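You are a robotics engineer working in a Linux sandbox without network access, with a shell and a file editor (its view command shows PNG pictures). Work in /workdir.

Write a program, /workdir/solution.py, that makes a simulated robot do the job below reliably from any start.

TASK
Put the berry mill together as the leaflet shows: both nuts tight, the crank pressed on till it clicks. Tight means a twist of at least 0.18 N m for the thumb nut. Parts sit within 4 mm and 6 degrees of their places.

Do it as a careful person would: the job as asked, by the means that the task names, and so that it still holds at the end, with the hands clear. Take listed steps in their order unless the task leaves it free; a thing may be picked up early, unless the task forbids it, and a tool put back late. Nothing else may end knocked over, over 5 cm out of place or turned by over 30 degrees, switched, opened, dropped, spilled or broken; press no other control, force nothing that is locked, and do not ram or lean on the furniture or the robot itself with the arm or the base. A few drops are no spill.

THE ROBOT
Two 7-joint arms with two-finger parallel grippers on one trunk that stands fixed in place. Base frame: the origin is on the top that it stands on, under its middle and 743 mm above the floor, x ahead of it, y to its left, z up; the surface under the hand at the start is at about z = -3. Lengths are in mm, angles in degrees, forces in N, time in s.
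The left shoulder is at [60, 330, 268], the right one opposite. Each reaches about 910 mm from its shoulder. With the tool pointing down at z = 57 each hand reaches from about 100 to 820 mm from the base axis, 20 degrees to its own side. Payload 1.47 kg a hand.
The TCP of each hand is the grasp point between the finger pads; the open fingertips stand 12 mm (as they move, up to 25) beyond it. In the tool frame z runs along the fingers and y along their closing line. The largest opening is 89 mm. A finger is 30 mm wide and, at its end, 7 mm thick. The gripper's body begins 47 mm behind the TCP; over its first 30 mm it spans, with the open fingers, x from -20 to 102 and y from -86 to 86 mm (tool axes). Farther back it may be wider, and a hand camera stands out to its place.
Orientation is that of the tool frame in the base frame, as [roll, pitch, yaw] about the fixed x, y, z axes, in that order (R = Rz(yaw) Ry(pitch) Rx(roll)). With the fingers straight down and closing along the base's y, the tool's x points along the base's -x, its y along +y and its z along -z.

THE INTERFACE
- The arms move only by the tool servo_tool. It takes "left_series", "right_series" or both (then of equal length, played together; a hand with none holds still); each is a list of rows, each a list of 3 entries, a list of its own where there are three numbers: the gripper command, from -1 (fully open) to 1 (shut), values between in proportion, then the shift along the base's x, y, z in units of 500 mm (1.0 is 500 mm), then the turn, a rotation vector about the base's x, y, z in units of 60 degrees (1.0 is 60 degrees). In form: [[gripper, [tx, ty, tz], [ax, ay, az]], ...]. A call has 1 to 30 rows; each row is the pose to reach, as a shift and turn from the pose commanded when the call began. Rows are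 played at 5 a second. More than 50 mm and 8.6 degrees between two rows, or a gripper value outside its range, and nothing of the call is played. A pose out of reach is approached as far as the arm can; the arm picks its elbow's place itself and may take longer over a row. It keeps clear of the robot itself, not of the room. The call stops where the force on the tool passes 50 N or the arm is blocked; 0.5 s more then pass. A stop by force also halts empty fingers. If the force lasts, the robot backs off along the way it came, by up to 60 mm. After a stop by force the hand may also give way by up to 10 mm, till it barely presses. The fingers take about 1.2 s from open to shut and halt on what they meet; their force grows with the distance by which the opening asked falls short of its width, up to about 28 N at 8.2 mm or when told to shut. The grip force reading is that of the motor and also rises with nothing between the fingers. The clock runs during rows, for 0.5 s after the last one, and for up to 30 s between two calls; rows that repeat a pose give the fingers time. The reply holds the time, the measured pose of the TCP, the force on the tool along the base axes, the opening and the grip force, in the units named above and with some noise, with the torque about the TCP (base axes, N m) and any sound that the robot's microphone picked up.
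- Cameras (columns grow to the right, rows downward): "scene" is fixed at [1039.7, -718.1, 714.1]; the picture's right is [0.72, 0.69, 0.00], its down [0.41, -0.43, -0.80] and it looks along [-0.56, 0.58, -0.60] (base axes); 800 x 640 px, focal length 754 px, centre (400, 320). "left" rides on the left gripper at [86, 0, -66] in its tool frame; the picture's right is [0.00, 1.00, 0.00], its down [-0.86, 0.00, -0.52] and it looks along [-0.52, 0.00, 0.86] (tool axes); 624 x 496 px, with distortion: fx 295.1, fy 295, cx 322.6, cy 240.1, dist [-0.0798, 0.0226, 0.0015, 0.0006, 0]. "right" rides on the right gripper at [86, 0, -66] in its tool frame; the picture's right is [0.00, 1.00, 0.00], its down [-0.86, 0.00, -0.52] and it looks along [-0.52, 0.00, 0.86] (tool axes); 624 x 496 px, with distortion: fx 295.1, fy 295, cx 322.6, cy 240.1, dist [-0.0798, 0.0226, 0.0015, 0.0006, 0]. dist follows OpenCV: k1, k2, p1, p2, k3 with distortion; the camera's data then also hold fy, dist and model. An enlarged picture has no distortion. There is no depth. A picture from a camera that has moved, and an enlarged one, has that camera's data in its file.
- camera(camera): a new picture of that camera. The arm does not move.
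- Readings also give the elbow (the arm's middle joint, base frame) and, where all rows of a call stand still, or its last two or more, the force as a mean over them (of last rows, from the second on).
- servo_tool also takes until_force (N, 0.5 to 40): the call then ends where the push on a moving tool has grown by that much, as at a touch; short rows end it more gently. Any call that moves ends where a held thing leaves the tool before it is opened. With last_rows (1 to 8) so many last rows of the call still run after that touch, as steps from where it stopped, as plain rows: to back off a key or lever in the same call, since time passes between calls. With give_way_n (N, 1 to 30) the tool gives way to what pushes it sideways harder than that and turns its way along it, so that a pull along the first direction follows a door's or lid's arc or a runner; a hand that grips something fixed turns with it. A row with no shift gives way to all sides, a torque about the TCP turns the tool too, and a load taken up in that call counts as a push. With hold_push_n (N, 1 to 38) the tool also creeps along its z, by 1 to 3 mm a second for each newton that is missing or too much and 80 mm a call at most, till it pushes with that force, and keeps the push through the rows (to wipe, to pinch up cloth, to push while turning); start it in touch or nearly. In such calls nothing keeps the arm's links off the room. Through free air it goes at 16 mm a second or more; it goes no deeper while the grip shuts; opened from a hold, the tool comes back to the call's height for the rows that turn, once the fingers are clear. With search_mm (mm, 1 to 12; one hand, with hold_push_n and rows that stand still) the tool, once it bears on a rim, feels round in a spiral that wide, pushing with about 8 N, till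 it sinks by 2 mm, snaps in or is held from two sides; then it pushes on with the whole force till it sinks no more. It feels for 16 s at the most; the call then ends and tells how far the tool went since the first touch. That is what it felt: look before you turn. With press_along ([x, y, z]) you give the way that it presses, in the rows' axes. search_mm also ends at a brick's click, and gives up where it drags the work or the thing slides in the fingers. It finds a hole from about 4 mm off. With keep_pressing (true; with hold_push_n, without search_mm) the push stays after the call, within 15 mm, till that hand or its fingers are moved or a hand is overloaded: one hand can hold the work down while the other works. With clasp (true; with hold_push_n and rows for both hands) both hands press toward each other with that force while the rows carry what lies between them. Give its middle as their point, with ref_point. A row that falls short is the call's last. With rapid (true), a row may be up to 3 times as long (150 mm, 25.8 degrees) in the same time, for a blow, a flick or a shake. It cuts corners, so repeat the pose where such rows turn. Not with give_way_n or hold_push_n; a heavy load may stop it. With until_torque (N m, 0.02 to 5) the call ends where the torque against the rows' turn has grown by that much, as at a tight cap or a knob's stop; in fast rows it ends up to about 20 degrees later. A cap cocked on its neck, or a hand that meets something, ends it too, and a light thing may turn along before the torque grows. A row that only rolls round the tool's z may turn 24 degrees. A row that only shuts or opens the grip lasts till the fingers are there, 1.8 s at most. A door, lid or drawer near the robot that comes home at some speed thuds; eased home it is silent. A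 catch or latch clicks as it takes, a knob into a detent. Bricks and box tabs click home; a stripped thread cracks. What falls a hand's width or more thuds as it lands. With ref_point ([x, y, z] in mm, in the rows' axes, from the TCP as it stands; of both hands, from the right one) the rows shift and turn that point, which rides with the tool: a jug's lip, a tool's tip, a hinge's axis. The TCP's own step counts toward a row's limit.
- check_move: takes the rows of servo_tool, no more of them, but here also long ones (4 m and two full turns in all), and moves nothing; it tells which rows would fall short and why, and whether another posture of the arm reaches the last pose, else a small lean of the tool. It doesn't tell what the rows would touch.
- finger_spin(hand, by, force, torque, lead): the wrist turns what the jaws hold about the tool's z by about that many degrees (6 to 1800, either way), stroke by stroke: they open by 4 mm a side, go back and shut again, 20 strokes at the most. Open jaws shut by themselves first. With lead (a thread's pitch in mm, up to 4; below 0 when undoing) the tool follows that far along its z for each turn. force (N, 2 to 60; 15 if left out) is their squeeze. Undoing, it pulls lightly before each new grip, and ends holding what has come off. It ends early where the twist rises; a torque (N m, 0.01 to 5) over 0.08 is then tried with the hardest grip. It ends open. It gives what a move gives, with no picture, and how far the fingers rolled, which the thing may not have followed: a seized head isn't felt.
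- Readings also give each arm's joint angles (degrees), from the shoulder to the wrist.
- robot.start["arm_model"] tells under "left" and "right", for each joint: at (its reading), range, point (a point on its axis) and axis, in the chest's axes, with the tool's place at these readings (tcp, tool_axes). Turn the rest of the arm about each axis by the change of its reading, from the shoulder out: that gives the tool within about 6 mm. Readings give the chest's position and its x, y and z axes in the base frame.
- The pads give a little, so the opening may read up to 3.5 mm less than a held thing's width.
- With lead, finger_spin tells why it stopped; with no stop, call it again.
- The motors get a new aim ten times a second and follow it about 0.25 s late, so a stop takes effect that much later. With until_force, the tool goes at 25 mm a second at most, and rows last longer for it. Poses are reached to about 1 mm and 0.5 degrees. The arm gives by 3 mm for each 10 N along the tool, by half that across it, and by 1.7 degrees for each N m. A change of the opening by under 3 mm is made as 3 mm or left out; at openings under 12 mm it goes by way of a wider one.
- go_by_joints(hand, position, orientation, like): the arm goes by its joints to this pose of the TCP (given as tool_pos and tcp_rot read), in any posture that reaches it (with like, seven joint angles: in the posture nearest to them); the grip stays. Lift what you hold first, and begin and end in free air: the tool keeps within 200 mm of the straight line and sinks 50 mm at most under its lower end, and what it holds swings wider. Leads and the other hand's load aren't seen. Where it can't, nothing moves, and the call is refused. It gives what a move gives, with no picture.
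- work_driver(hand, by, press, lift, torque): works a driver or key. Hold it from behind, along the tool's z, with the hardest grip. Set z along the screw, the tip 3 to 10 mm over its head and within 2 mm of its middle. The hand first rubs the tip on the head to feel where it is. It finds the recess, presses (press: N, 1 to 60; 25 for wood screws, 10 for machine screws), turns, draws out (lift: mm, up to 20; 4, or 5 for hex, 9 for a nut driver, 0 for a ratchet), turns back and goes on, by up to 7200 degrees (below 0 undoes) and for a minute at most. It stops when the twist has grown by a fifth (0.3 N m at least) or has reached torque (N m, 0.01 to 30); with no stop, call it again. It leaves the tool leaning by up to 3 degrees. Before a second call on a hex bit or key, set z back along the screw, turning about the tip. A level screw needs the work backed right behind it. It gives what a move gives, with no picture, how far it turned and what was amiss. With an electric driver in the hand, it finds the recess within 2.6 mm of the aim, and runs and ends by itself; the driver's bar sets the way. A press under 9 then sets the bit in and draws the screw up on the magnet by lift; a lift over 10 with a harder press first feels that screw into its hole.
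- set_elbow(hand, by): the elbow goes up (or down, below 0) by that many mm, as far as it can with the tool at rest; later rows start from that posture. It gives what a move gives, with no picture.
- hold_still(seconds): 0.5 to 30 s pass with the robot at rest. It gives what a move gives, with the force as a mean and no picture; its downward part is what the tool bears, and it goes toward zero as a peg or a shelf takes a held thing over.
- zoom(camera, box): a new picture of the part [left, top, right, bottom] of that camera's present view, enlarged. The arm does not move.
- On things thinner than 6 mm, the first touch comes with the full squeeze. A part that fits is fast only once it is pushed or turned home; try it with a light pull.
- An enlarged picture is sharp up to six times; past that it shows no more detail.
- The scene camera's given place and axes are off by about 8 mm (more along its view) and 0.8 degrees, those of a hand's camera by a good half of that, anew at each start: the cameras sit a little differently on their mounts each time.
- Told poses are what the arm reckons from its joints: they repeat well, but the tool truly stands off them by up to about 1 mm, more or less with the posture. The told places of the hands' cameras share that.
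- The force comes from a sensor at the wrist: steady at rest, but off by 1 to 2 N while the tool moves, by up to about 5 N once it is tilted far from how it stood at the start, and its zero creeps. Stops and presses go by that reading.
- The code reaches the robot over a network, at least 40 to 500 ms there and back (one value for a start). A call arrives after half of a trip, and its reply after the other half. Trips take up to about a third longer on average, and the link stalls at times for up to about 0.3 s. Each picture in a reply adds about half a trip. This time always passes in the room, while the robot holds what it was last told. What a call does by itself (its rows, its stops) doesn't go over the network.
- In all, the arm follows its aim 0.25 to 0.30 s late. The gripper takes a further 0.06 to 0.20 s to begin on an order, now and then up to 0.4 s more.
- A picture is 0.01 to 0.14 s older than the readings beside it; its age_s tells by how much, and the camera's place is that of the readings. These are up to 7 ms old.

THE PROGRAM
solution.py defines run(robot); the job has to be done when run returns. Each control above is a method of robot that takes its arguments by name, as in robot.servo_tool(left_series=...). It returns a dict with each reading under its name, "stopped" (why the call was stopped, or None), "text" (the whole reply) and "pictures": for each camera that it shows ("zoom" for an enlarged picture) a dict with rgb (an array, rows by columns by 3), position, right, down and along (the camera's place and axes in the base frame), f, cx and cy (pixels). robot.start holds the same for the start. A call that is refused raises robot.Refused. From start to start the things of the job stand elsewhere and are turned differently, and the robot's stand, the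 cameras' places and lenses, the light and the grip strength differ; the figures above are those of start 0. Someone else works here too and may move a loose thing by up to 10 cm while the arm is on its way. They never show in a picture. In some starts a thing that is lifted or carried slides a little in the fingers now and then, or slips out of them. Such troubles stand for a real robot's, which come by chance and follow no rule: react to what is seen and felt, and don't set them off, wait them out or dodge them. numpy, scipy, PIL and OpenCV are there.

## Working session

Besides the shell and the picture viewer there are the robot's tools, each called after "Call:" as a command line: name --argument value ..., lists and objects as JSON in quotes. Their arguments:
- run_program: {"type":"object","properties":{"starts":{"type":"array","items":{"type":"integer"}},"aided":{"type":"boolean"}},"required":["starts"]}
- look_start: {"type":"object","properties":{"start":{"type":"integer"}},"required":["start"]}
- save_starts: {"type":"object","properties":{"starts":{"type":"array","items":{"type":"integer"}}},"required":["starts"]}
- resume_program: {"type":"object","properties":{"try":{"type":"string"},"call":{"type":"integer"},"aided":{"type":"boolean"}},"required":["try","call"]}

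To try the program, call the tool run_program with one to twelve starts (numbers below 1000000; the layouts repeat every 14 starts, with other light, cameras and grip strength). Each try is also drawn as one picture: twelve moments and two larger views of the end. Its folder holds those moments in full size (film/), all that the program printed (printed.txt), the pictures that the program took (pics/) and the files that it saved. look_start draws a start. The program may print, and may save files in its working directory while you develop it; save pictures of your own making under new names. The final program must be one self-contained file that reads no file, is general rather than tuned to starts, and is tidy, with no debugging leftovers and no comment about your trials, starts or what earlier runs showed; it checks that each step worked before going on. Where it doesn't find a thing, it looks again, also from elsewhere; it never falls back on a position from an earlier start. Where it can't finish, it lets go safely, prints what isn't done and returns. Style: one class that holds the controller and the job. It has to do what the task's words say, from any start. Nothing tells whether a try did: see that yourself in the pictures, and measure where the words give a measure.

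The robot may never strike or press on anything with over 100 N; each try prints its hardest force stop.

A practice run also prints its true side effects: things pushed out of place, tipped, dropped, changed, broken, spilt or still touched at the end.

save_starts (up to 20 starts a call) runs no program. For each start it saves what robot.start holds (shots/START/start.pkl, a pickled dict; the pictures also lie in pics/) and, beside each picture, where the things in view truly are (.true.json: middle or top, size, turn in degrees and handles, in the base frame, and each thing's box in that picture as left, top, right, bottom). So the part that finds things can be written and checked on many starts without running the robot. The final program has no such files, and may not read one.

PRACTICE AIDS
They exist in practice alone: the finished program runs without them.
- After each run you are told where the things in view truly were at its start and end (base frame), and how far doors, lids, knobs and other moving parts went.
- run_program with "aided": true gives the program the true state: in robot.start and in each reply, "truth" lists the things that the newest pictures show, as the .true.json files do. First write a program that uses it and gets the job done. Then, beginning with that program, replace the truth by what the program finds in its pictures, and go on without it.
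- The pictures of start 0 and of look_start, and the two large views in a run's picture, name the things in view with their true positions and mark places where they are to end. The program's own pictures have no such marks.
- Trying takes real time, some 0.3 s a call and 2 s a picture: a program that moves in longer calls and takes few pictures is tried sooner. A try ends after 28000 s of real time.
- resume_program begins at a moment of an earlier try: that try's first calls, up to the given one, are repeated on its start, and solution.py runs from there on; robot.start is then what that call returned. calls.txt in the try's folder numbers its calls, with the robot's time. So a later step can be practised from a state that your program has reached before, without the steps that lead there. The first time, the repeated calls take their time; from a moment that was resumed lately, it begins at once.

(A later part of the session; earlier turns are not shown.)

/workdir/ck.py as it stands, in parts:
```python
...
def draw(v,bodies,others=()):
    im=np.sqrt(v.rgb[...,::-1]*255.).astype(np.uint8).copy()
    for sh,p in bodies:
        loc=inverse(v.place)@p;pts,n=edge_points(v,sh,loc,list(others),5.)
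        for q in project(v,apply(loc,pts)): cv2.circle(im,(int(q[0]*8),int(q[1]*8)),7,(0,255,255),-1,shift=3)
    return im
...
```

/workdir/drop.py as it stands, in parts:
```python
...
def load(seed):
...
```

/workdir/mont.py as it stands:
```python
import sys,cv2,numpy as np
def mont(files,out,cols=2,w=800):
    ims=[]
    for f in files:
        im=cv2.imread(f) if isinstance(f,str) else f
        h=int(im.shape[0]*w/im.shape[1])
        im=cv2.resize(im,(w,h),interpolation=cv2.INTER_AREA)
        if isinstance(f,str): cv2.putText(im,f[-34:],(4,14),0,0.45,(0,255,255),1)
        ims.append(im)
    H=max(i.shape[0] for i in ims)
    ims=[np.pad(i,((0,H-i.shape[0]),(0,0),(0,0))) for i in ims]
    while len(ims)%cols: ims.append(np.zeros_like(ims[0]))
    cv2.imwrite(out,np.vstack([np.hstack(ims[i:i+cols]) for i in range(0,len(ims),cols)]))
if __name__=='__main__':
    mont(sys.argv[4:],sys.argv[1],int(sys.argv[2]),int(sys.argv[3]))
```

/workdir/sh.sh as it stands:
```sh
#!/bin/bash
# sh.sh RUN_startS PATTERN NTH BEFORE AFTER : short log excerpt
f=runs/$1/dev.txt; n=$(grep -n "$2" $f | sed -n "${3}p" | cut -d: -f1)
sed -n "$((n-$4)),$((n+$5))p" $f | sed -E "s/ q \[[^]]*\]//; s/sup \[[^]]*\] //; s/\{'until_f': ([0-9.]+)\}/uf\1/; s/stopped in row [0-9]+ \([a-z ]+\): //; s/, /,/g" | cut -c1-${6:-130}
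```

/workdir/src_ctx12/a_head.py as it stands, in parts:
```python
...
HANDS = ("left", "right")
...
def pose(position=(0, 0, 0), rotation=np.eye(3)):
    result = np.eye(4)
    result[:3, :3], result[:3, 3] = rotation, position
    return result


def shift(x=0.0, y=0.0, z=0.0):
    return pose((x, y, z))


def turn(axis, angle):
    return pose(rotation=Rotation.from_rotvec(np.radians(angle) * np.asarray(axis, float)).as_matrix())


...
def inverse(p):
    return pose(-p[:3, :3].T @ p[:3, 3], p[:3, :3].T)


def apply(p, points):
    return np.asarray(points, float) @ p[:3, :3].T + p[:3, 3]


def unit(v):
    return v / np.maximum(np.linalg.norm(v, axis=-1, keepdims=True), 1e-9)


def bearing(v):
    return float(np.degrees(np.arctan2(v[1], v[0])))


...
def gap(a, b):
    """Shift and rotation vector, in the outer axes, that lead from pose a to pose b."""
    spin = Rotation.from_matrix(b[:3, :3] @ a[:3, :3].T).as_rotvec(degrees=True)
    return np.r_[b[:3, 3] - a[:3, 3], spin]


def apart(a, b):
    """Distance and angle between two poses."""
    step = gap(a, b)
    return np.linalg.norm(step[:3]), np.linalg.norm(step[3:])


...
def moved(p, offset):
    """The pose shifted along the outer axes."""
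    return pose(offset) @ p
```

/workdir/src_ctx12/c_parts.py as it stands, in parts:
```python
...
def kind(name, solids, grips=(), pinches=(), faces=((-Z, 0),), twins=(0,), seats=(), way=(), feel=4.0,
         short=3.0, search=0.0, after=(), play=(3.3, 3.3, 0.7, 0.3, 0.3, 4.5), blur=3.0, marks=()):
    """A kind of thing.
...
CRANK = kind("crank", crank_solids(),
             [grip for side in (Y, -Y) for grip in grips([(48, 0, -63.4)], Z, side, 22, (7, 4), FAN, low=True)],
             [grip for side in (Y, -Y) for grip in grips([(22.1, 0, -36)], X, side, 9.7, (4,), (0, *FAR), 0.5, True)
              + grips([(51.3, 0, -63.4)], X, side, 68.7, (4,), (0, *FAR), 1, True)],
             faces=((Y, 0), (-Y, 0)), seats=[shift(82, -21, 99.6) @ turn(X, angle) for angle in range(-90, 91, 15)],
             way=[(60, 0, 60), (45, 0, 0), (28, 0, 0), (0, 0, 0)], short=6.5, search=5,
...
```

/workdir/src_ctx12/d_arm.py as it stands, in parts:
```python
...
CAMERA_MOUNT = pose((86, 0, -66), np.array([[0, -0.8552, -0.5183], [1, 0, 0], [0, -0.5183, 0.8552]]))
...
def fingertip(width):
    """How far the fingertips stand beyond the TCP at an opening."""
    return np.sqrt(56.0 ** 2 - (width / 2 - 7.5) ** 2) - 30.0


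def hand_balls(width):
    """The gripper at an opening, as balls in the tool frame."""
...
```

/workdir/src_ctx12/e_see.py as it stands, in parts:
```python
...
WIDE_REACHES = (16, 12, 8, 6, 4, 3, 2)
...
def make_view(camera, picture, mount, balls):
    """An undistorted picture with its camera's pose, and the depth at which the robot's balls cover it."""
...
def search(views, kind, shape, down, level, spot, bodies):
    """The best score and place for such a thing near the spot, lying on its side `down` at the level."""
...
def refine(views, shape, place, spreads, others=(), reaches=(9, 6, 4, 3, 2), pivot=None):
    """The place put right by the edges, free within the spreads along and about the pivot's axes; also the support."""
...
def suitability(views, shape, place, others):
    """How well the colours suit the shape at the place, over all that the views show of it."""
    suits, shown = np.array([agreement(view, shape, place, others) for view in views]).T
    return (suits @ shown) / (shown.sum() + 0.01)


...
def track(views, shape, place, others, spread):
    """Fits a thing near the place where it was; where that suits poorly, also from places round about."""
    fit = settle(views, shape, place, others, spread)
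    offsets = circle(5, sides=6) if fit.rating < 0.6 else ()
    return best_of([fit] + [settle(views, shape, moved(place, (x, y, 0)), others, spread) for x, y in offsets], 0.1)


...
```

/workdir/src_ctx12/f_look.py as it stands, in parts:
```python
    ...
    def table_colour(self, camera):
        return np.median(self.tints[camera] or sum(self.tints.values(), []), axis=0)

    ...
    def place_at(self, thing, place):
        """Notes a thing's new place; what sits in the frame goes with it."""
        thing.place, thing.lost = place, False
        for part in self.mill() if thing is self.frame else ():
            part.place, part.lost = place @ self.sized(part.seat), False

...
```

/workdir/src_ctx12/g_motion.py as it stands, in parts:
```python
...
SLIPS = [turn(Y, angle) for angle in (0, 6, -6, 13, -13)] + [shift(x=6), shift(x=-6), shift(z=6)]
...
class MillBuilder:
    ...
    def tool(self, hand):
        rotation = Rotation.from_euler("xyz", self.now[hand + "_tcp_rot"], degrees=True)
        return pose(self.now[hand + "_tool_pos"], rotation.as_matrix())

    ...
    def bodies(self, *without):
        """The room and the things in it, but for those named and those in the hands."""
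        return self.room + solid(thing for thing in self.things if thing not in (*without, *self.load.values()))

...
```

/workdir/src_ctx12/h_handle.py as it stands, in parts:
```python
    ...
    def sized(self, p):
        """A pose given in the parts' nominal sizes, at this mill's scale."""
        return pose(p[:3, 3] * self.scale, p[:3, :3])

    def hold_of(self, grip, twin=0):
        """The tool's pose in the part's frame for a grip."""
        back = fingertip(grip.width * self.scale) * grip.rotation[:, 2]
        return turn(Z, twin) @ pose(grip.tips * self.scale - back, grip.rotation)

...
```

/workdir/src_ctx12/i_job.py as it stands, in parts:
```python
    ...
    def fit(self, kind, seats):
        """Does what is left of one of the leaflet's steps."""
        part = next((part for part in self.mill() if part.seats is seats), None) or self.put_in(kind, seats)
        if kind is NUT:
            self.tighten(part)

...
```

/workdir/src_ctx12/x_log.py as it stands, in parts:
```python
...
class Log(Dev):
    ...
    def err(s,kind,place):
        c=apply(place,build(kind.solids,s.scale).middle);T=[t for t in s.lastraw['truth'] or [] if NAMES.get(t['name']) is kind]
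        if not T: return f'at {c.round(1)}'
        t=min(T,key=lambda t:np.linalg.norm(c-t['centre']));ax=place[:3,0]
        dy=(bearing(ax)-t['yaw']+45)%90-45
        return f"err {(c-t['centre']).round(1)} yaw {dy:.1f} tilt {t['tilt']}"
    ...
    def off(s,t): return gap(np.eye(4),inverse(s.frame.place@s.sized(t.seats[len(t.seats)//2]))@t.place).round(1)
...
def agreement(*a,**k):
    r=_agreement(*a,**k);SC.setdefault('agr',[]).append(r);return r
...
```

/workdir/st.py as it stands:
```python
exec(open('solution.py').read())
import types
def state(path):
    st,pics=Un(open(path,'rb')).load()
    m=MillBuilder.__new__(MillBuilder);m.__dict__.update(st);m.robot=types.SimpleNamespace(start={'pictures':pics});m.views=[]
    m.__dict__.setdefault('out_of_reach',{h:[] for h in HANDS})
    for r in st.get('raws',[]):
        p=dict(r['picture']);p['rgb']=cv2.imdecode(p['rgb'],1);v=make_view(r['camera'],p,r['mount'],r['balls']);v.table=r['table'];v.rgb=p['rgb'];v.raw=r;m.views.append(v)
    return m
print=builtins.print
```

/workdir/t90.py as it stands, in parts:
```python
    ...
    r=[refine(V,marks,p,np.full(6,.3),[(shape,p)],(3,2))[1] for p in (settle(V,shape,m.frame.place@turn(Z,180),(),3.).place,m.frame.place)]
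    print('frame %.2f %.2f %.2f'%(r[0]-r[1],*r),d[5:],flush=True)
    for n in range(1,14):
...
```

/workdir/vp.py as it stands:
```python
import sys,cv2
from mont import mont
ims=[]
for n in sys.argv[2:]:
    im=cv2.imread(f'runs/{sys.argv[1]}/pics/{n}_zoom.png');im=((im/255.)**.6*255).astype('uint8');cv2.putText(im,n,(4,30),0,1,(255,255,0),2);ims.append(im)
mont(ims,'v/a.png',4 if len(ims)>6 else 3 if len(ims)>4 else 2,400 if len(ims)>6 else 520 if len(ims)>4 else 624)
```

```bash
cd /workdir && export OMP_NUM_THREADS=1 OPENBLAS_NUM_THREADS=1 && ls runs/054_start3023/st | tr '\n' ' ' && cat > t94.py <<'E'
exec(open('st.py').read())
import json
exec(open('ck.py').read().split('\n',1)[1])
m=state('runs/054_start3023/st/397.pkl')
crank=next(t for t in m.things if t.kind is CRANK)
def V(n,h,w):
    p=f'runs/053_start3023/pics/{n}_zoom.png';pic=json.load(open(p[:-3]+'json'));pic['rgb']=cv2.imread(p)[...,::-1]
    told=pose(pic['position'],np.array([pic['right'],pic['down'],pic['along']]).T);tool=told@inverse(CAMERA_MOUNT)
    b=hand_balls(w);b=np.c_[apply(tool,b[:,:3]),b[:,3]]
    v=make_view(h,pic,m.mounts[h],b);v.table=m.table_colour(h);v.rgb=pic['rgb'];v.tool=tool;return v
if __name__=='__main__' and sys.argv[0]=='t94.py':
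  print(json.load(open('runs/053_start3023/pics/443_zoom.json')))
  for n in (438,439,441,443,447,451,452,454,455,467,478,484,508,512,516,519,522):
    v=V(n,'left',22);print(n,v.tool[:3,3].round(1),v.tool[:3,2].round(2),v.tool[:3,0].round(2),round(v.f,1))
  print({h:m.robot.start['pictures'][h]['f'] for h in HANDS})
E
python t94.py; python vp.py 053_start3023 441 443 447 451 452 455
```

```text
122.pkl 146.pkl 173.pkl 182.pkl 21.pkl 217.pkl 246.pkl 309.pkl 372.pkl 397.pkl 409.pkl 470.pkl 77.pkl 83.pkl {'position': [756.2, -102.2, 9.4], 'right': [-0.9998, -0.0186, -0.002], 'down': [-0.0064, 0.2409, 0.9705], 'along': [-0.0176, 0.9704, -0.2409], 'f': 274.1, 'cx': 322.9, 'cy': 242.1, 'age_s': 0.025}
438 [756.4 -81.8 119.5] [-0.02  0.71 -0.71] [ 0.02 -0.71 -0.71] 274.1
439 [755.8 -81.  119.1] [-0.02  0.71 -0.71] [ 0.02 -0.71 -0.71] 427.3
441 [755.1 -38.2  66.2] [-0.02  0.71 -0.71] [ 0.02 -0.71 -0.71] 322.3
443 [754.2   5.3  23.2] [-0.01  0.71 -0.71] [ 0.01 -0.71 -0.71] 274.1
447 [755.5 -80.4 118.1] [-0.01  0.71 -0.71] [ 0.01 -0.71 -0.71] 274.1
451 [ 318.2 -108.2  155.1] [ 0.67 -0.29 -0.69] [-0.45  0.58 -0.68] 330.3
452 [ 318.3 -108.   155.2] [ 0.67 -0.29 -0.69] [-0.45  0.58 -0.68] 274.1
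454 [ 331.4 -117.7   96.5] [ 0.68 -0.28 -0.68] [-0.45  0.57 -0.69] 299.9
455 [ 331.4 -117.6   96.6] [ 0.68 -0.28 -0.68] [-0.45  0.57 -0.69] 274.1
467 [ 333.4 -120.4   95. ] [ 0.67 -0.27 -0.7 ] [-0.46  0.58 -0.67] 274.1
478 [ 333.1 -120.9   99.5] [ 0.67 -0.27 -0.7 ] [-0.46  0.59 -0.66] 274.1
484 [ 330.5 -132.3  136.1] [ 0.68 -0.28 -0.68] [-0.44  0.59 -0.68] 326.4
508 [ 356.8 -140.1  146.4] [ 0.15 -0.08 -0.99] [-0.83  0.53 -0.17] 423.0
512 [ 374.6 -149.2   27.7] [ 0.15 -0.07 -0.99] [-0.83  0.54 -0.16] 274.1
516 [ 356.2 -140.   146.4] [ 0.15 -0.07 -0.99] [-0.83  0.54 -0.16] 274.1
519 [ 332.1 -114.4  164.2] [-0.03  0.03 -1.  ] [-0.79  0.61  0.04] 274.1
522 [ 335.2 -115.7  107.5] [ 0.25 -0.18 -0.95] [-0.75  0.58 -0.31] 274.1
{'left': 295.1, 'right': 295.1}
```

View /workdir/v/a.png

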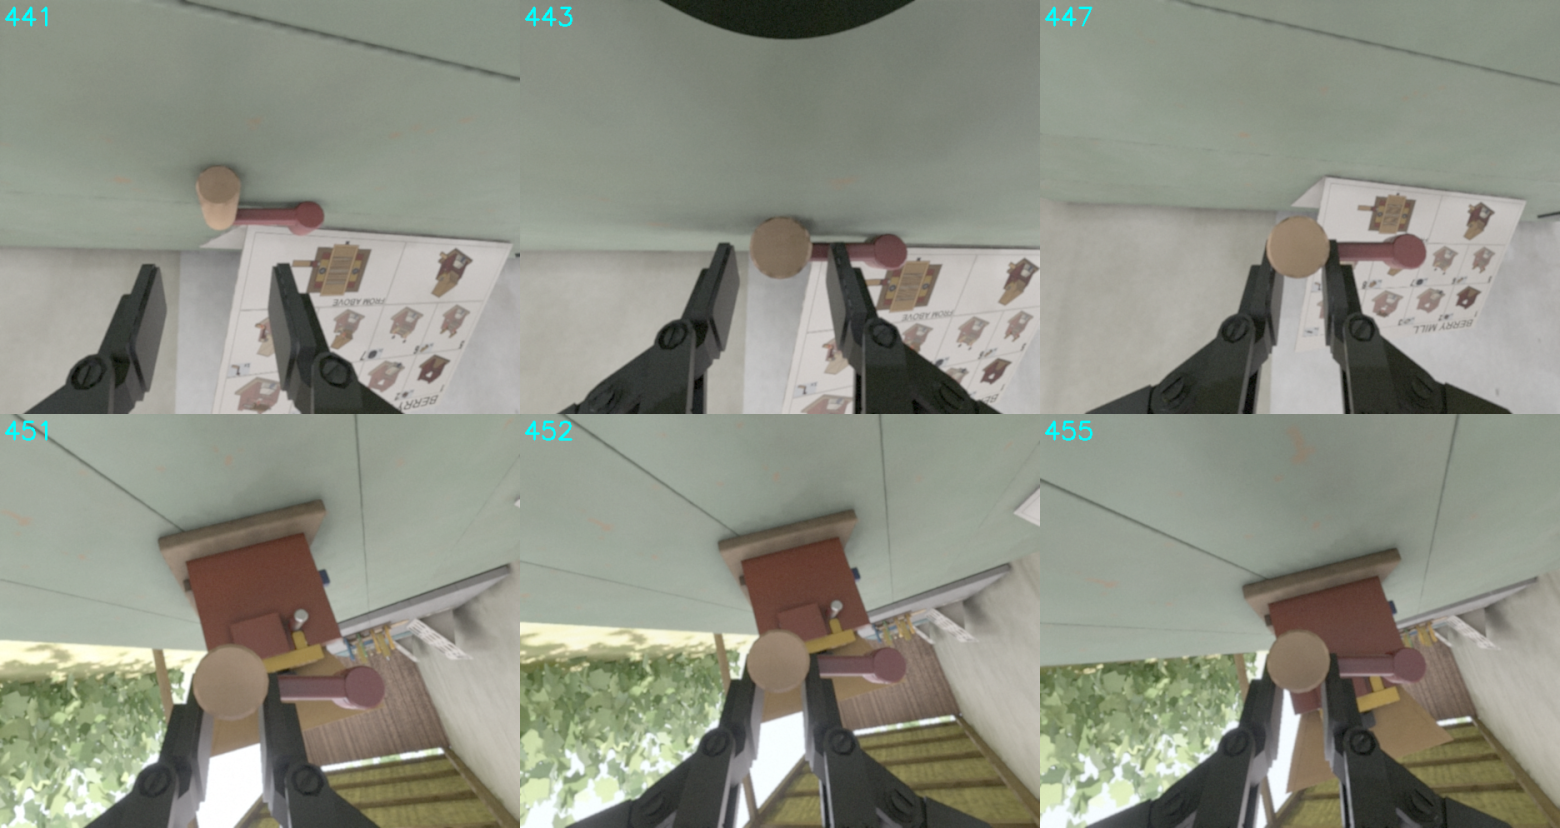

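```bash
cd /workdir && export OMP_NUM_THREADS=1 OPENBLAS_NUM_THREADS=1 && cat > t95.py <<'E'
exec(open('t94.py').read())
h='right';sh=crank.shape;F0=m.frame.place.copy();print('frame',F0[:3,3].round(1),bearing(F0[:3,0]),m.scale)
seat=F0@m.sized(shift(82,-21,99.6))
def rel(p): 
    q=inverse(seat)@p;return 'hub %s axis %s'%(q[:3,3].round(1),np.degrees(q[1:3,0]).round(1))
ims=[]
def sight(n,thing,spread,w):
    v=V(n,h,w);fit=track([v],thing.shape,thing.place,[b for b in m.bodies(thing)[1:]],spread);m.place_at(thing,fit.place)
    print(n,thing.kind.name,round(fit.rating,2),fit.place[:3,3].round(1),round(bearing(fit.place[:3,0]),1));return v
def hold(n):
    v=V(n,h,22);tool=v.tool;crank.place=tool@crank.hold;others=m.bodies(crank)[1:]
    pads=tool@shift(z=fingertip(22)-8)
    starts=[pads@s@inverse(pads)@crank.place for s in SLIPS]+[moved(crank.place,sag*(tool[2,1]*tool[:3,1]-Z)) for sag in (12,18)]
    fits=[refine([v],sh,s,(3,.6,3,.7,4,.7),others,WIDE_REACHES[1:],pads) for s in starts]
    p,s=max(fits,key=lambda f:f[1]+.1*(f is fits[0])-sum(apart(f[0],crank.place))/150)
    ax=p@m.sized(shift(48,0,-63.4))
    q,t=max((refine([v],sh,ax@turn(X,a)@inverse(ax)@st,(3,.6,3,5,5,5),others,WIDE_REACHES[1:],pads) for a in (0,8,-8,16,-16,24,-24) for st in [p]+starts[:5]),key=lambda f:f[1])
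    print(n,'prog %.2f'%s,rel(p),'| free %.2f'%t,rel(q),'in hand',gap(np.eye(4),inverse(H0)@inverse(tool)@q)[3:].round(1))
    crank.place,crank.hold=p,inverse(tool)@p
    im=draw(v,[(sh,p)],others)[130:400,220:540];cv2.putText(im,str(n),(4,20),0,.7,(255,255,0),2);ims.append(im)
sight(439,crank,7,47);sight(441,crank,3,47);v=sight(443,crank,2.5,47)
g=min(CRANK.grips,key=lambda g:sum(apart(crank.place@m.hold_of(g),v.tool)));H0=crank.hold=inverse(m.hold_of(g));print(g.tips.round(1),g.cost)
hold(447)
for a,b in ((451,452),(454,455),(466,467),(477,478)): sight(a,m.frame,3,22);hold(b)
v=V(512,h,47);best=max(((refine([v],sh,v.tool@inverse(m.hold_of(g)),np.full(6,2.),()),g) for g in CRANK.grips),key=lambda f:f[0][1]);g=best[1];H0=crank.hold=inverse(m.hold_of(g));print(best[0][1],g.tips.round(1))
hold(516);sight(518,m.frame,3,22);hold(519);sight(521,m.frame,3,22);hold(522)
mont(ims,'v/a.png',4,400)
E
python t95.py
```

```text
frame [ 502.9 -194.9   -9.1] 142.17420311157096 0.9934090430152578
439 crank 0.66 [690.6  60.9   1.4] -88.7
441 crank 0.71 [690.9  62.6   1.4] -89.1
443 crank 0.74 [691.2  62.4   0.8] -89.3
[ 39.2   3.2 -63.4] 0.375
447 prog 0.90 hub [-126.2 -230.9    6.2] axis [44.6 -0.5] | free 0.94 hub [-126.1 -230.7    6.3] axis [44.5 -0.9] in hand [ 0.8  0.1 -1. ]
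451 frame 0.64 [ 503.5 -195.1   -9. ] 142.3
452 prog 0.89 hub [60.1  0.9 58.4] axis [-0.4  0.5] | free 0.89 hub [59.9  0.9 58.2] axis [-0.3  1.3] in hand [-0.8 -0.8  0.9]
454 frame 0.62 [ 504.  -195.3   -9.1] 142.2
455 prog 0.94 hub [44.5 -0.2  0.8] axis [ 0.1 -0.3] | free 0.88 hub [44.6  0.5  1.8] axis [-0.9 -3. ] in hand [ 2.8 -1.  -2.9]
466 frame 0.64 [ 504.4 -195.6   -9. ] 142.1
467 prog 0.69 hub [39.3  1.3 -6.4] axis [-0.4 -0.5] | free 0.93 hub [43.5 -2.7 -7.1] axis [ 1.2 -6. ] in hand [ 9.4  1.6 -6.8]
477 frame 0.64 [ 503.8 -195.3   -9. ] 142.0
478 prog 0.79 hub [40.1  4.3  0.9] axis [-0.9  1.8] | free 0.78 hub [ 41.7  -0.3 -13.9] axis [0.8 2.9] in hand [13.3  0.   1.8]
0.7857142857142857 [ 48.   -7.  -63.4]
516 prog 0.53 hub [22.8  1.4 47.2] axis [ 4.9 -1.8] | free 0.85 hub [26.1  6.7  5.8] axis [4.8 8.8] in hand [23.9  3.3 18. ]
518 frame 0.41 [ 502.6 -194.8   -9.2] 142.2
519 prog 0.50 hub [57.5 -0.2 48.9] axis [ 0.3 14.6] | free 0.68 hub [49.1  8.2 74.2] axis [ 0.4 16.8] in hand [-29.4  -3.4  14.5]
521 frame 0.55 [ 503.8 -195.1   -9.3] 141.9
522 prog 0.44 hub [49.4 -1.6 10.2] axis [ 0.7 -5.5] | free 0.70 hub [ 46.8   4.4 -26.5] axis [0.1 0.9] in hand [23.9  3.7 18.6]
```

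View /workdir/v/a.png

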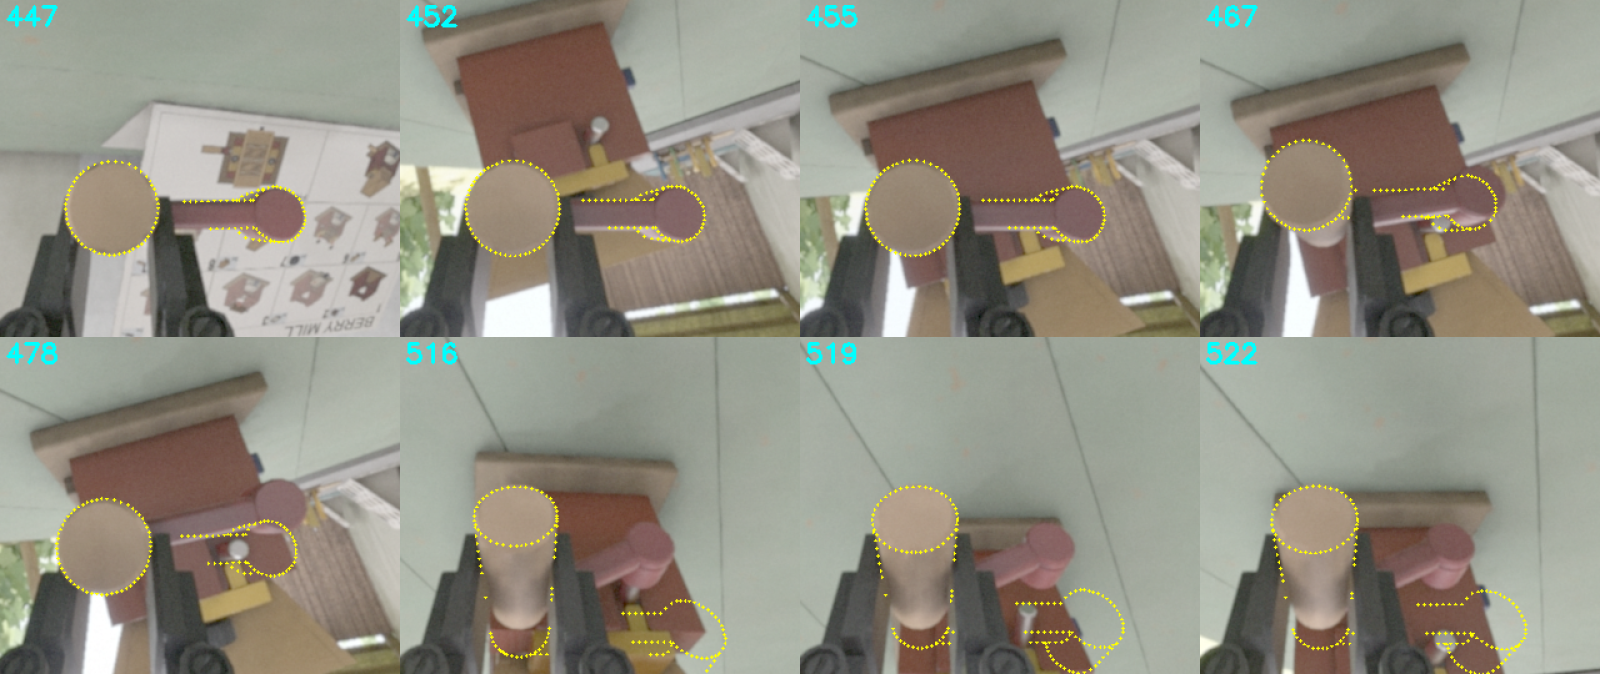

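```bash
cd /workdir && export OMP_NUM_THREADS=1 OPENBLAS_NUM_THREADS=1 && ./sh.sh 054_start3023 "sight #127" 1 0 16 150 && cat > t96.py <<'E'
import glob,re,numpy as np
rows=[]
for f in sorted(glob.glob('runs/03[7-9]*/dev.txt')+glob.glob('runs/0[45]*/dev.txt')):
    T=open(f).read()
    if '== fit crank' not in T: continue
    L=T[T.index('== fit crank'):].split('== press')[0].split('\n')
    i=0
    while i<len(L):
        if L[i].startswith('begin'): z=np.array(re.search(r'z \[(.*)\]',L[i])[1].split(),float)
        if L[i].startswith('check_hold') and i+1<len(L) and "'until_f': 4" in L[i+1]:
            j=i+1;P=[]
            while L[j].startswith(' . ') and ('until_f' in L[j] or 'hold_p' in L[j]):
                P.append((np.array(eval(re.search(r' [lr] (\[[^]]*\])',L[j])[1])),'S' if 'hold_p' in L[j] else 't' if 'STOP' in L[j] else '-'));j+=1
            k=i
            while not L[k].startswith(' . '): k-=1
            p0=np.array(eval(re.search(r' [lr] (\[[^]]*\])',L[k])[1]))
            d=(P[-1][0]-P[0][0] if np.linalg.norm(P[-1][0]-P[0][0])>15 else P[-1][0]-p0)*(1,1,0);d/=np.linalg.norm(d)
            rows.append((round(np.degrees(np.arcsin(z@d))/15)*15,' '.join('%s%.0f'%(c,28-(p-P[0][0])@d) for p,c in P[1:]),f.split('/')[1]))
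        i+=1
for t in sorted({r[0] for r in rows}):
    print('tilt',t,' | '.join(r[1]+(' '+r[2] if 'S' in r[1] else '') for r in rows if r[0]==t))
E
python t96.py
```

```text
sight #127 frame ok moved 0.5 0.1 agr [0.98 0.15] err [ 1.4  0.5 -0.8] yaw 0.1 tilt 0
check_hold #128 crank ok moved 0.3 0.3 agr [0.89 0.85] err [ 1.1  0.6 -1.2] yaw -1.2 tilt 88
 . 461 servo uf4  l [340.9,-121.2,75.6] F [-0.4,0.6,-1.1] w 21.6  
 . 462 servo uf4  l [353.6,-131.3,76.0] F [-0.4,0.6,-1.2] w 21.6  
 . 463 servo uf3.0 STOP l [359.0,-136.2,75.9] F [-1.0,0.9,-0.9] w 21.6  ['touch']
 . 464 servo uf3.0 STOP l [359.0,-136.3,75.8] F [-1.3,0.8,-0.8] w 21.6  ['touch']
 . 465 servo uf3.0 STOP l [359.2,-136.1,75.8] F [-0.7,0.9,-0.7] w 22.1  ['touch']
 . 466 servo uf3.0 STOP l [359.2,-135.7,75.4] F [-0.5,0.8,-1.2] w 22.1  ['touch']
 . 467 servo {'hold_pu': 5,'search_': 4,'press_a': [0.8,-0.6,0.0]} STOP l [372.5,-148.2,71.9] F [-1.4,1.2,-0.9] w 22.1  ['the left tool went since the
 . 468 servo   l [372.5,-148.2,71.7] F [-0.7,0.4,-0.8] w 37.7  
 . 469 servo   l [353.9,-174.5,122.5] F [-0.8,0.4,-0.6] w 37.7  
seatview #129 lost False [ 7.3 -0.1  0.  -0.3  3.5  1.8]
check_seat crank ok off [ 7.3 -0.1  0.  -0.3  3.5  1.8] err [ 0.1 -0.5  0.2] yaw -1.9 tilt 96
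== press_crank  | call 470 t 1077.2 real 1236 sim 1152 cpu 83 MB 358
 . 471 go_by   l [434.1,-23.3,379.9] F [-0.1,0.5,-0.3] w 37.7  
 . 472 go_by   l [353.5,160.8,577.6] F [0.3,0.4,-0.5] w 37.7 DEV9 
 . 473 go_by   r [396.2,-527.9,279.9] F [-0.3,0.7,-0.1] w 0.0  
tilt -15 -12 t-9 t-9 t-10 t-10 S-11 037_start191 | -13 t7 t8 t7 t7 S-11 037_start191 | -12 t-10 t-10 t-10 t-10 S-11 039_start205 | -12 t8 t8 t8 t8 S-9 042_start2810 | -13 t8 t8 t8 t8 S-8 042_start2810 | -12 t7 t7 t7 t7 S-10 042_start2810 | -12 t8 t8 t8 t8 S6 048_start2823 | -12 t8 t8 t8 t8 S-9 048_start2823 | -12 t7 t7 t7 t7 S6 048_start2823
tilt 0 -11 t4 t4 t4 t3 S-16 037_start140 | -12 t-11 t-12 | -11 t3 t3 t3 t3 S-14 037_start157 | -12 t-14 t-14 | -11 t3 t-13 t-13 t-13 t-13 S-13 037_start186 | -12 t5 t5 t5 t5 S-14 039_start200 | -12 t-15 t-15 | -11 t3 t3 t3 t3 S-15 039_start203 | -12 t2 t2 t2 t2 S-13 039_start206 | -12 t5 t5 t5 t5 S-7 039_start206 | -13 t5 t4 t4 t4 S-6 039_start206 | -12 t1 t1 t1 t1 S-17 039_start206 | -12 t6 t5 t5 t5 S-12 042_start2808 | -13 t5 t5 t5 t5 S4 042_start2810 | -13 t6 t6 t6 t6 S5 042_start2810 | -13 t7 t7 t6 t6 S-13 042_start2810 | -11 t-13 t-13 | -12 t3 t3 t3 t3 S-15 042_start2814 | -12 t5 t5 t5 t5 S-13 046_start2807 | -12 t-13 t-13 | -11 t3 t-13 t-14 | -11 t2 t2 t2 t3 S-17 046_start2818 | -11 t1 t1 t1 t1 S-16 046_start2819 | -12 t3 t-13 t-13 | -12 t5 t5 t5 t5 S-13 048_start2822 | -12 t6 t6 t6 t6 S-13 048_start2823 | -12 t4 t4 t-13 t-13 S-14 048_start2829 | -13 t5 t4 t5 t-11 t-11 S-13 048_start2831 | -11 t5 t5 t4 t5 S-13 048_start2832 | -12 t2 t-13 t-14 | -12 t4 t-10 t-12 t-12 | -12 t5 t5 t5 t5 S-12 050_start2842 | -13 t-11 t-11 | -12 t-12 t-12 | -11 t5 t5 t5 t5 S-13 051_start2846 | -11 t3 t3 t4 t4 S-16 051_start2847 | -11 t3 t2 t2 t2 S-16 051_start2848 | -11 t5 t5 t5 t5 S-12 051_start2849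 | -12 t4 t4 t4 t4 S-13 051_start2850 | -12 t4 t4 t4 t5 S-14 054_start3023
tilt 15 -11 t-16 t-16 | -11 t-10 t-14 t-14 | -12 t-10 t-12 t-12 | -11 t-14 t-14 | -11 t-4 t-10 t-12 t-13 t-13 t-13 S-15 048_start2830 | -11 t-13 t-13 | -11 t-9 t-9 t-11 t-11 S-14 050_start2844
tilt 30 -12 t-11 t-12 | -12 t-8 t-11 t-11 t-12 t-13 S-16 042_start2811 | -12 t-12 t-12 | -12 t-11 t-12 t-12
tilt 45 -11 t4 t4 t4 t3 S-1 039_start209 | -11 t7 t6 t6 t6 S-13 039_start209 | -10 t4 t4 t3 t3 S-11 046_start2813 | -11 t4 t4 t4 t4 S0 046_start2813 | -10 t-12 t-12 t-12 t-12 S-14 046_start2813 | -11 t6 t6 t6 t6 S3 050_start2841 | -11 t7 t7 t7 t7 S4 050_start2841 | -12 t-10 t-10
```

```bash
cd /workdir && export OMP_NUM_THREADS=1 OPENBLAS_NUM_THREADS=1 && grep -n "seatview" src/x_log.py | cut -c1-400 && cat > t97.py <<'E'
exec(open('t94.py').read())
import re
def seatfit(views,kind,shape,F,scale,others,seats):
    sz=lambda p:pose(p[:3,3]*scale,p[:3,:3])
    outward=unit(np.subtract(*kind.way[-2:]))*kind.play[:3]
    goal=max((F@sz(s) for s in seats),key=lambda g:sum(np.prod(agreement(v,shape,g,others)) for v in views))
    snug=[refine(views,shape,goal@pose(s*outward),kind.play,others,WIDE_REACHES[2:],goal) for s in (0,.4,.8)]
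    free=[refine(views,shape,moved(goal,l*Z),(4,4,4,5,5,5),others,WIDE_REACHES) for l in (0,10,20)]
    p,s=max(snug+[(p,s-.1) for p,s in free],key=lambda f:f[1])
    return p,s,suitability(views,shape,p,others),gap(np.eye(4),inverse(goal)@p)
if sys.argv[0]=='t97.py':
  ims=[]
  for n in (484,486,489,491,493,529,531,533,535):
    v=V(n,'right',38);o=m.bodies(crank)[1:];p,s,c,off=seatfit([v],CRANK,crank.shape,m.frame.place,m.scale,o,CRANK.seats)
    print(n,'%.2f %.2f %.2f'%(s*c,s,c),off.round(1))
  R={}
  for f in sorted(glob.glob('runs/04[2-9]*/dev.txt')+glob.glob('runs/05*/dev.txt')):
    run=f.split('/')[1]
    for k in re.finditer(r'seatview #(\d+) lost False.*\ncheck_seat (.*) ok',open(f).read()):
        D=rec(run,int(k[1]));s=refine([D.v],D.shape,D.after,np.full(6,.3),D.oth,(2,))[1];c=suitability([D.v],D.shape,D.after,D.oth)
        R.setdefault(k[2],[]).append((round(s*c,2),round(s,2),round(c,2)))
  for k,r in R.items(): print(k,len(r),np.array(sorted(r)[:5]).tolist(),np.median(r,0))
E
python t97.py
```

```text
41:                if getattr(s,'seating',None): print('seatview',s.keep('seat',t.kind,t.place,t.place,t),'lost',t.lost,s.off(t))
484 0.14 0.26 0.54 [ 8.1  0.  -0.2  5.8 -6.7 -2.2]
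486 0.27 0.41 0.67 [-0.4  0.  -0.   2.4 -0.2 -2.5]
489 0.12 0.32 0.37 [-3.8 -8.8 -8.8 -2.7 -3.5 11.8]
491 0.23 0.34 0.69 [ 0.9  0.   0.  -0.9 -1.8  0.6]
493 0.30 0.39 0.76 [-0.8  0.  -0.1 -1.   4.9 -3.9]
529 0.21 0.37 0.58 [-3.  -1.  -1.1  2.7 -0.9 -3.3]
531 0.28 0.36 0.77 [-5.6  4.6  2.1  2.1 -2.4 -2.9]
533 0.34 0.58 0.59 [-1.9  5.1 -1.8 -2.6 -0.8 -6.2]
535 0.32 0.43 0.75 [-0.7 -0.6 -0.2 -0.2  0.8  4.1]
pan 38 [[0.55, 0.6, 0.92], [0.56, 0.68, 0.82], [0.58, 0.8, 0.72], [0.59, 0.68, 0.88], [0.59, 0.69, 0.86]] [0.68 0.8  0.86]
short roller 38 [[0.48, 0.57, 0.84], [0.53, 0.62, 0.86], [0.53, 0.65, 0.82], [0.58, 0.79, 0.73], [0.64, 0.77, 0.83]] [0.75 0.87 0.85]
long roller 36 [[0.55, 0.65, 0.85], [0.56, 0.66, 0.85], [0.59, 0.77, 0.78], [0.63, 0.72, 0.87], [0.63, 0.74, 0.85]] [0.69  0.805 0.87 ]
cap 70 [[0.6, 1.0, 0.6], [0.61, 1.0, 0.61], [0.74, 0.93, 0.79], [0.74, 1.0, 0.74], [0.76, 0.98, 0.78]] [0.91 1.   0.92]
nut 75 [[0.55, 0.92, 0.6], [0.55, 0.92, 0.6], [0.56, 0.94, 0.6], [0.57, 0.89, 0.64], [0.6, 0.94, 0.64]] [0.77 0.92 0.86]
hopper 35 [[0.51, 0.97, 0.52], [0.6, 0.93, 0.65], [0.61, 0.91, 0.68], [0.69, 0.96, 0.72], [0.71, 0.99, 0.71]] [0.87 0.96 0.9 ]
crank 35 [[0.67, 0.71, 0.94], [0.67, 0.74, 0.91], [0.68, 0.76, 0.89], [0.71, 0.74, 0.96], [0.72, 0.74, 0.97]] [0.8  0.84 0.97]
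```

```bash
cd /workdir && export OMP_NUM_THREADS=1 OPENBLAS_NUM_THREADS=1 && cat > t98.py <<'E'
exec(open('t94.py').read())
import re
for f in sorted(glob.glob('runs/03[1-9]*/dev.txt')+glob.glob('runs/0[45]*/dev.txt')):
    run=f.split('/')[1]
    for k in re.finditer(r'seatview #(\d+) lost False.*\ncheck_seat (.*) FAIL',open(f).read()):
        n=int(k[1])
        try: Ds=[rec(run,j) for j in (n-2,n-1,n)]
        except Exception: continue
        D=Ds[-1];vs=[d.v for d in Ds if d.tag=='seat']
        s=refine(vs,D.shape,D.after,np.full(6,.3),D.oth,(2,))[1];c=suitability(vs,D.shape,D.after,D.oth)
        print(run,n,k[2],len(vs),'%.2f %.2f %.2f'%(s*c,s,c),err(D,D.after))
E
python t98.py; sed -n '/def check_hold/,/^    def [a-z_]*(s/p' src/x_log.py | cut -c1-260 | head -12; grep -n "press_crank\|persist" src/x_log.py src/x_dev.py dry.py | cut -c1-200
```

```text
051_start2848 31 short roller 3 0.71 0.77 0.92 [-0.6 -0.5  1.1]
    def check_hold(s,h): return s.wrap('check_hold',h,s.load[h])
    def go_round(s,*a):
src/x_log.py:85:    def persist(s,step,*a,**k):
src/x_log.py:88:        return MillBuilder.persist(s,step,*a,**k)
src/x_log.py:98:    def persistent_id(s,o):
src/x_log.py:108:    def persistent_load(s,p): return Record if p[0]=='R' else STEPS[p[1]][1] if p[0]=='s' else KINDS[p[1]] if p[0]=='k' else KINDS[p[1]].pinches[p[2]]
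dry.py:54:    def press_crank(s): s.gw=0;s.tch=True;MillBuilder.press_crank(s)
```

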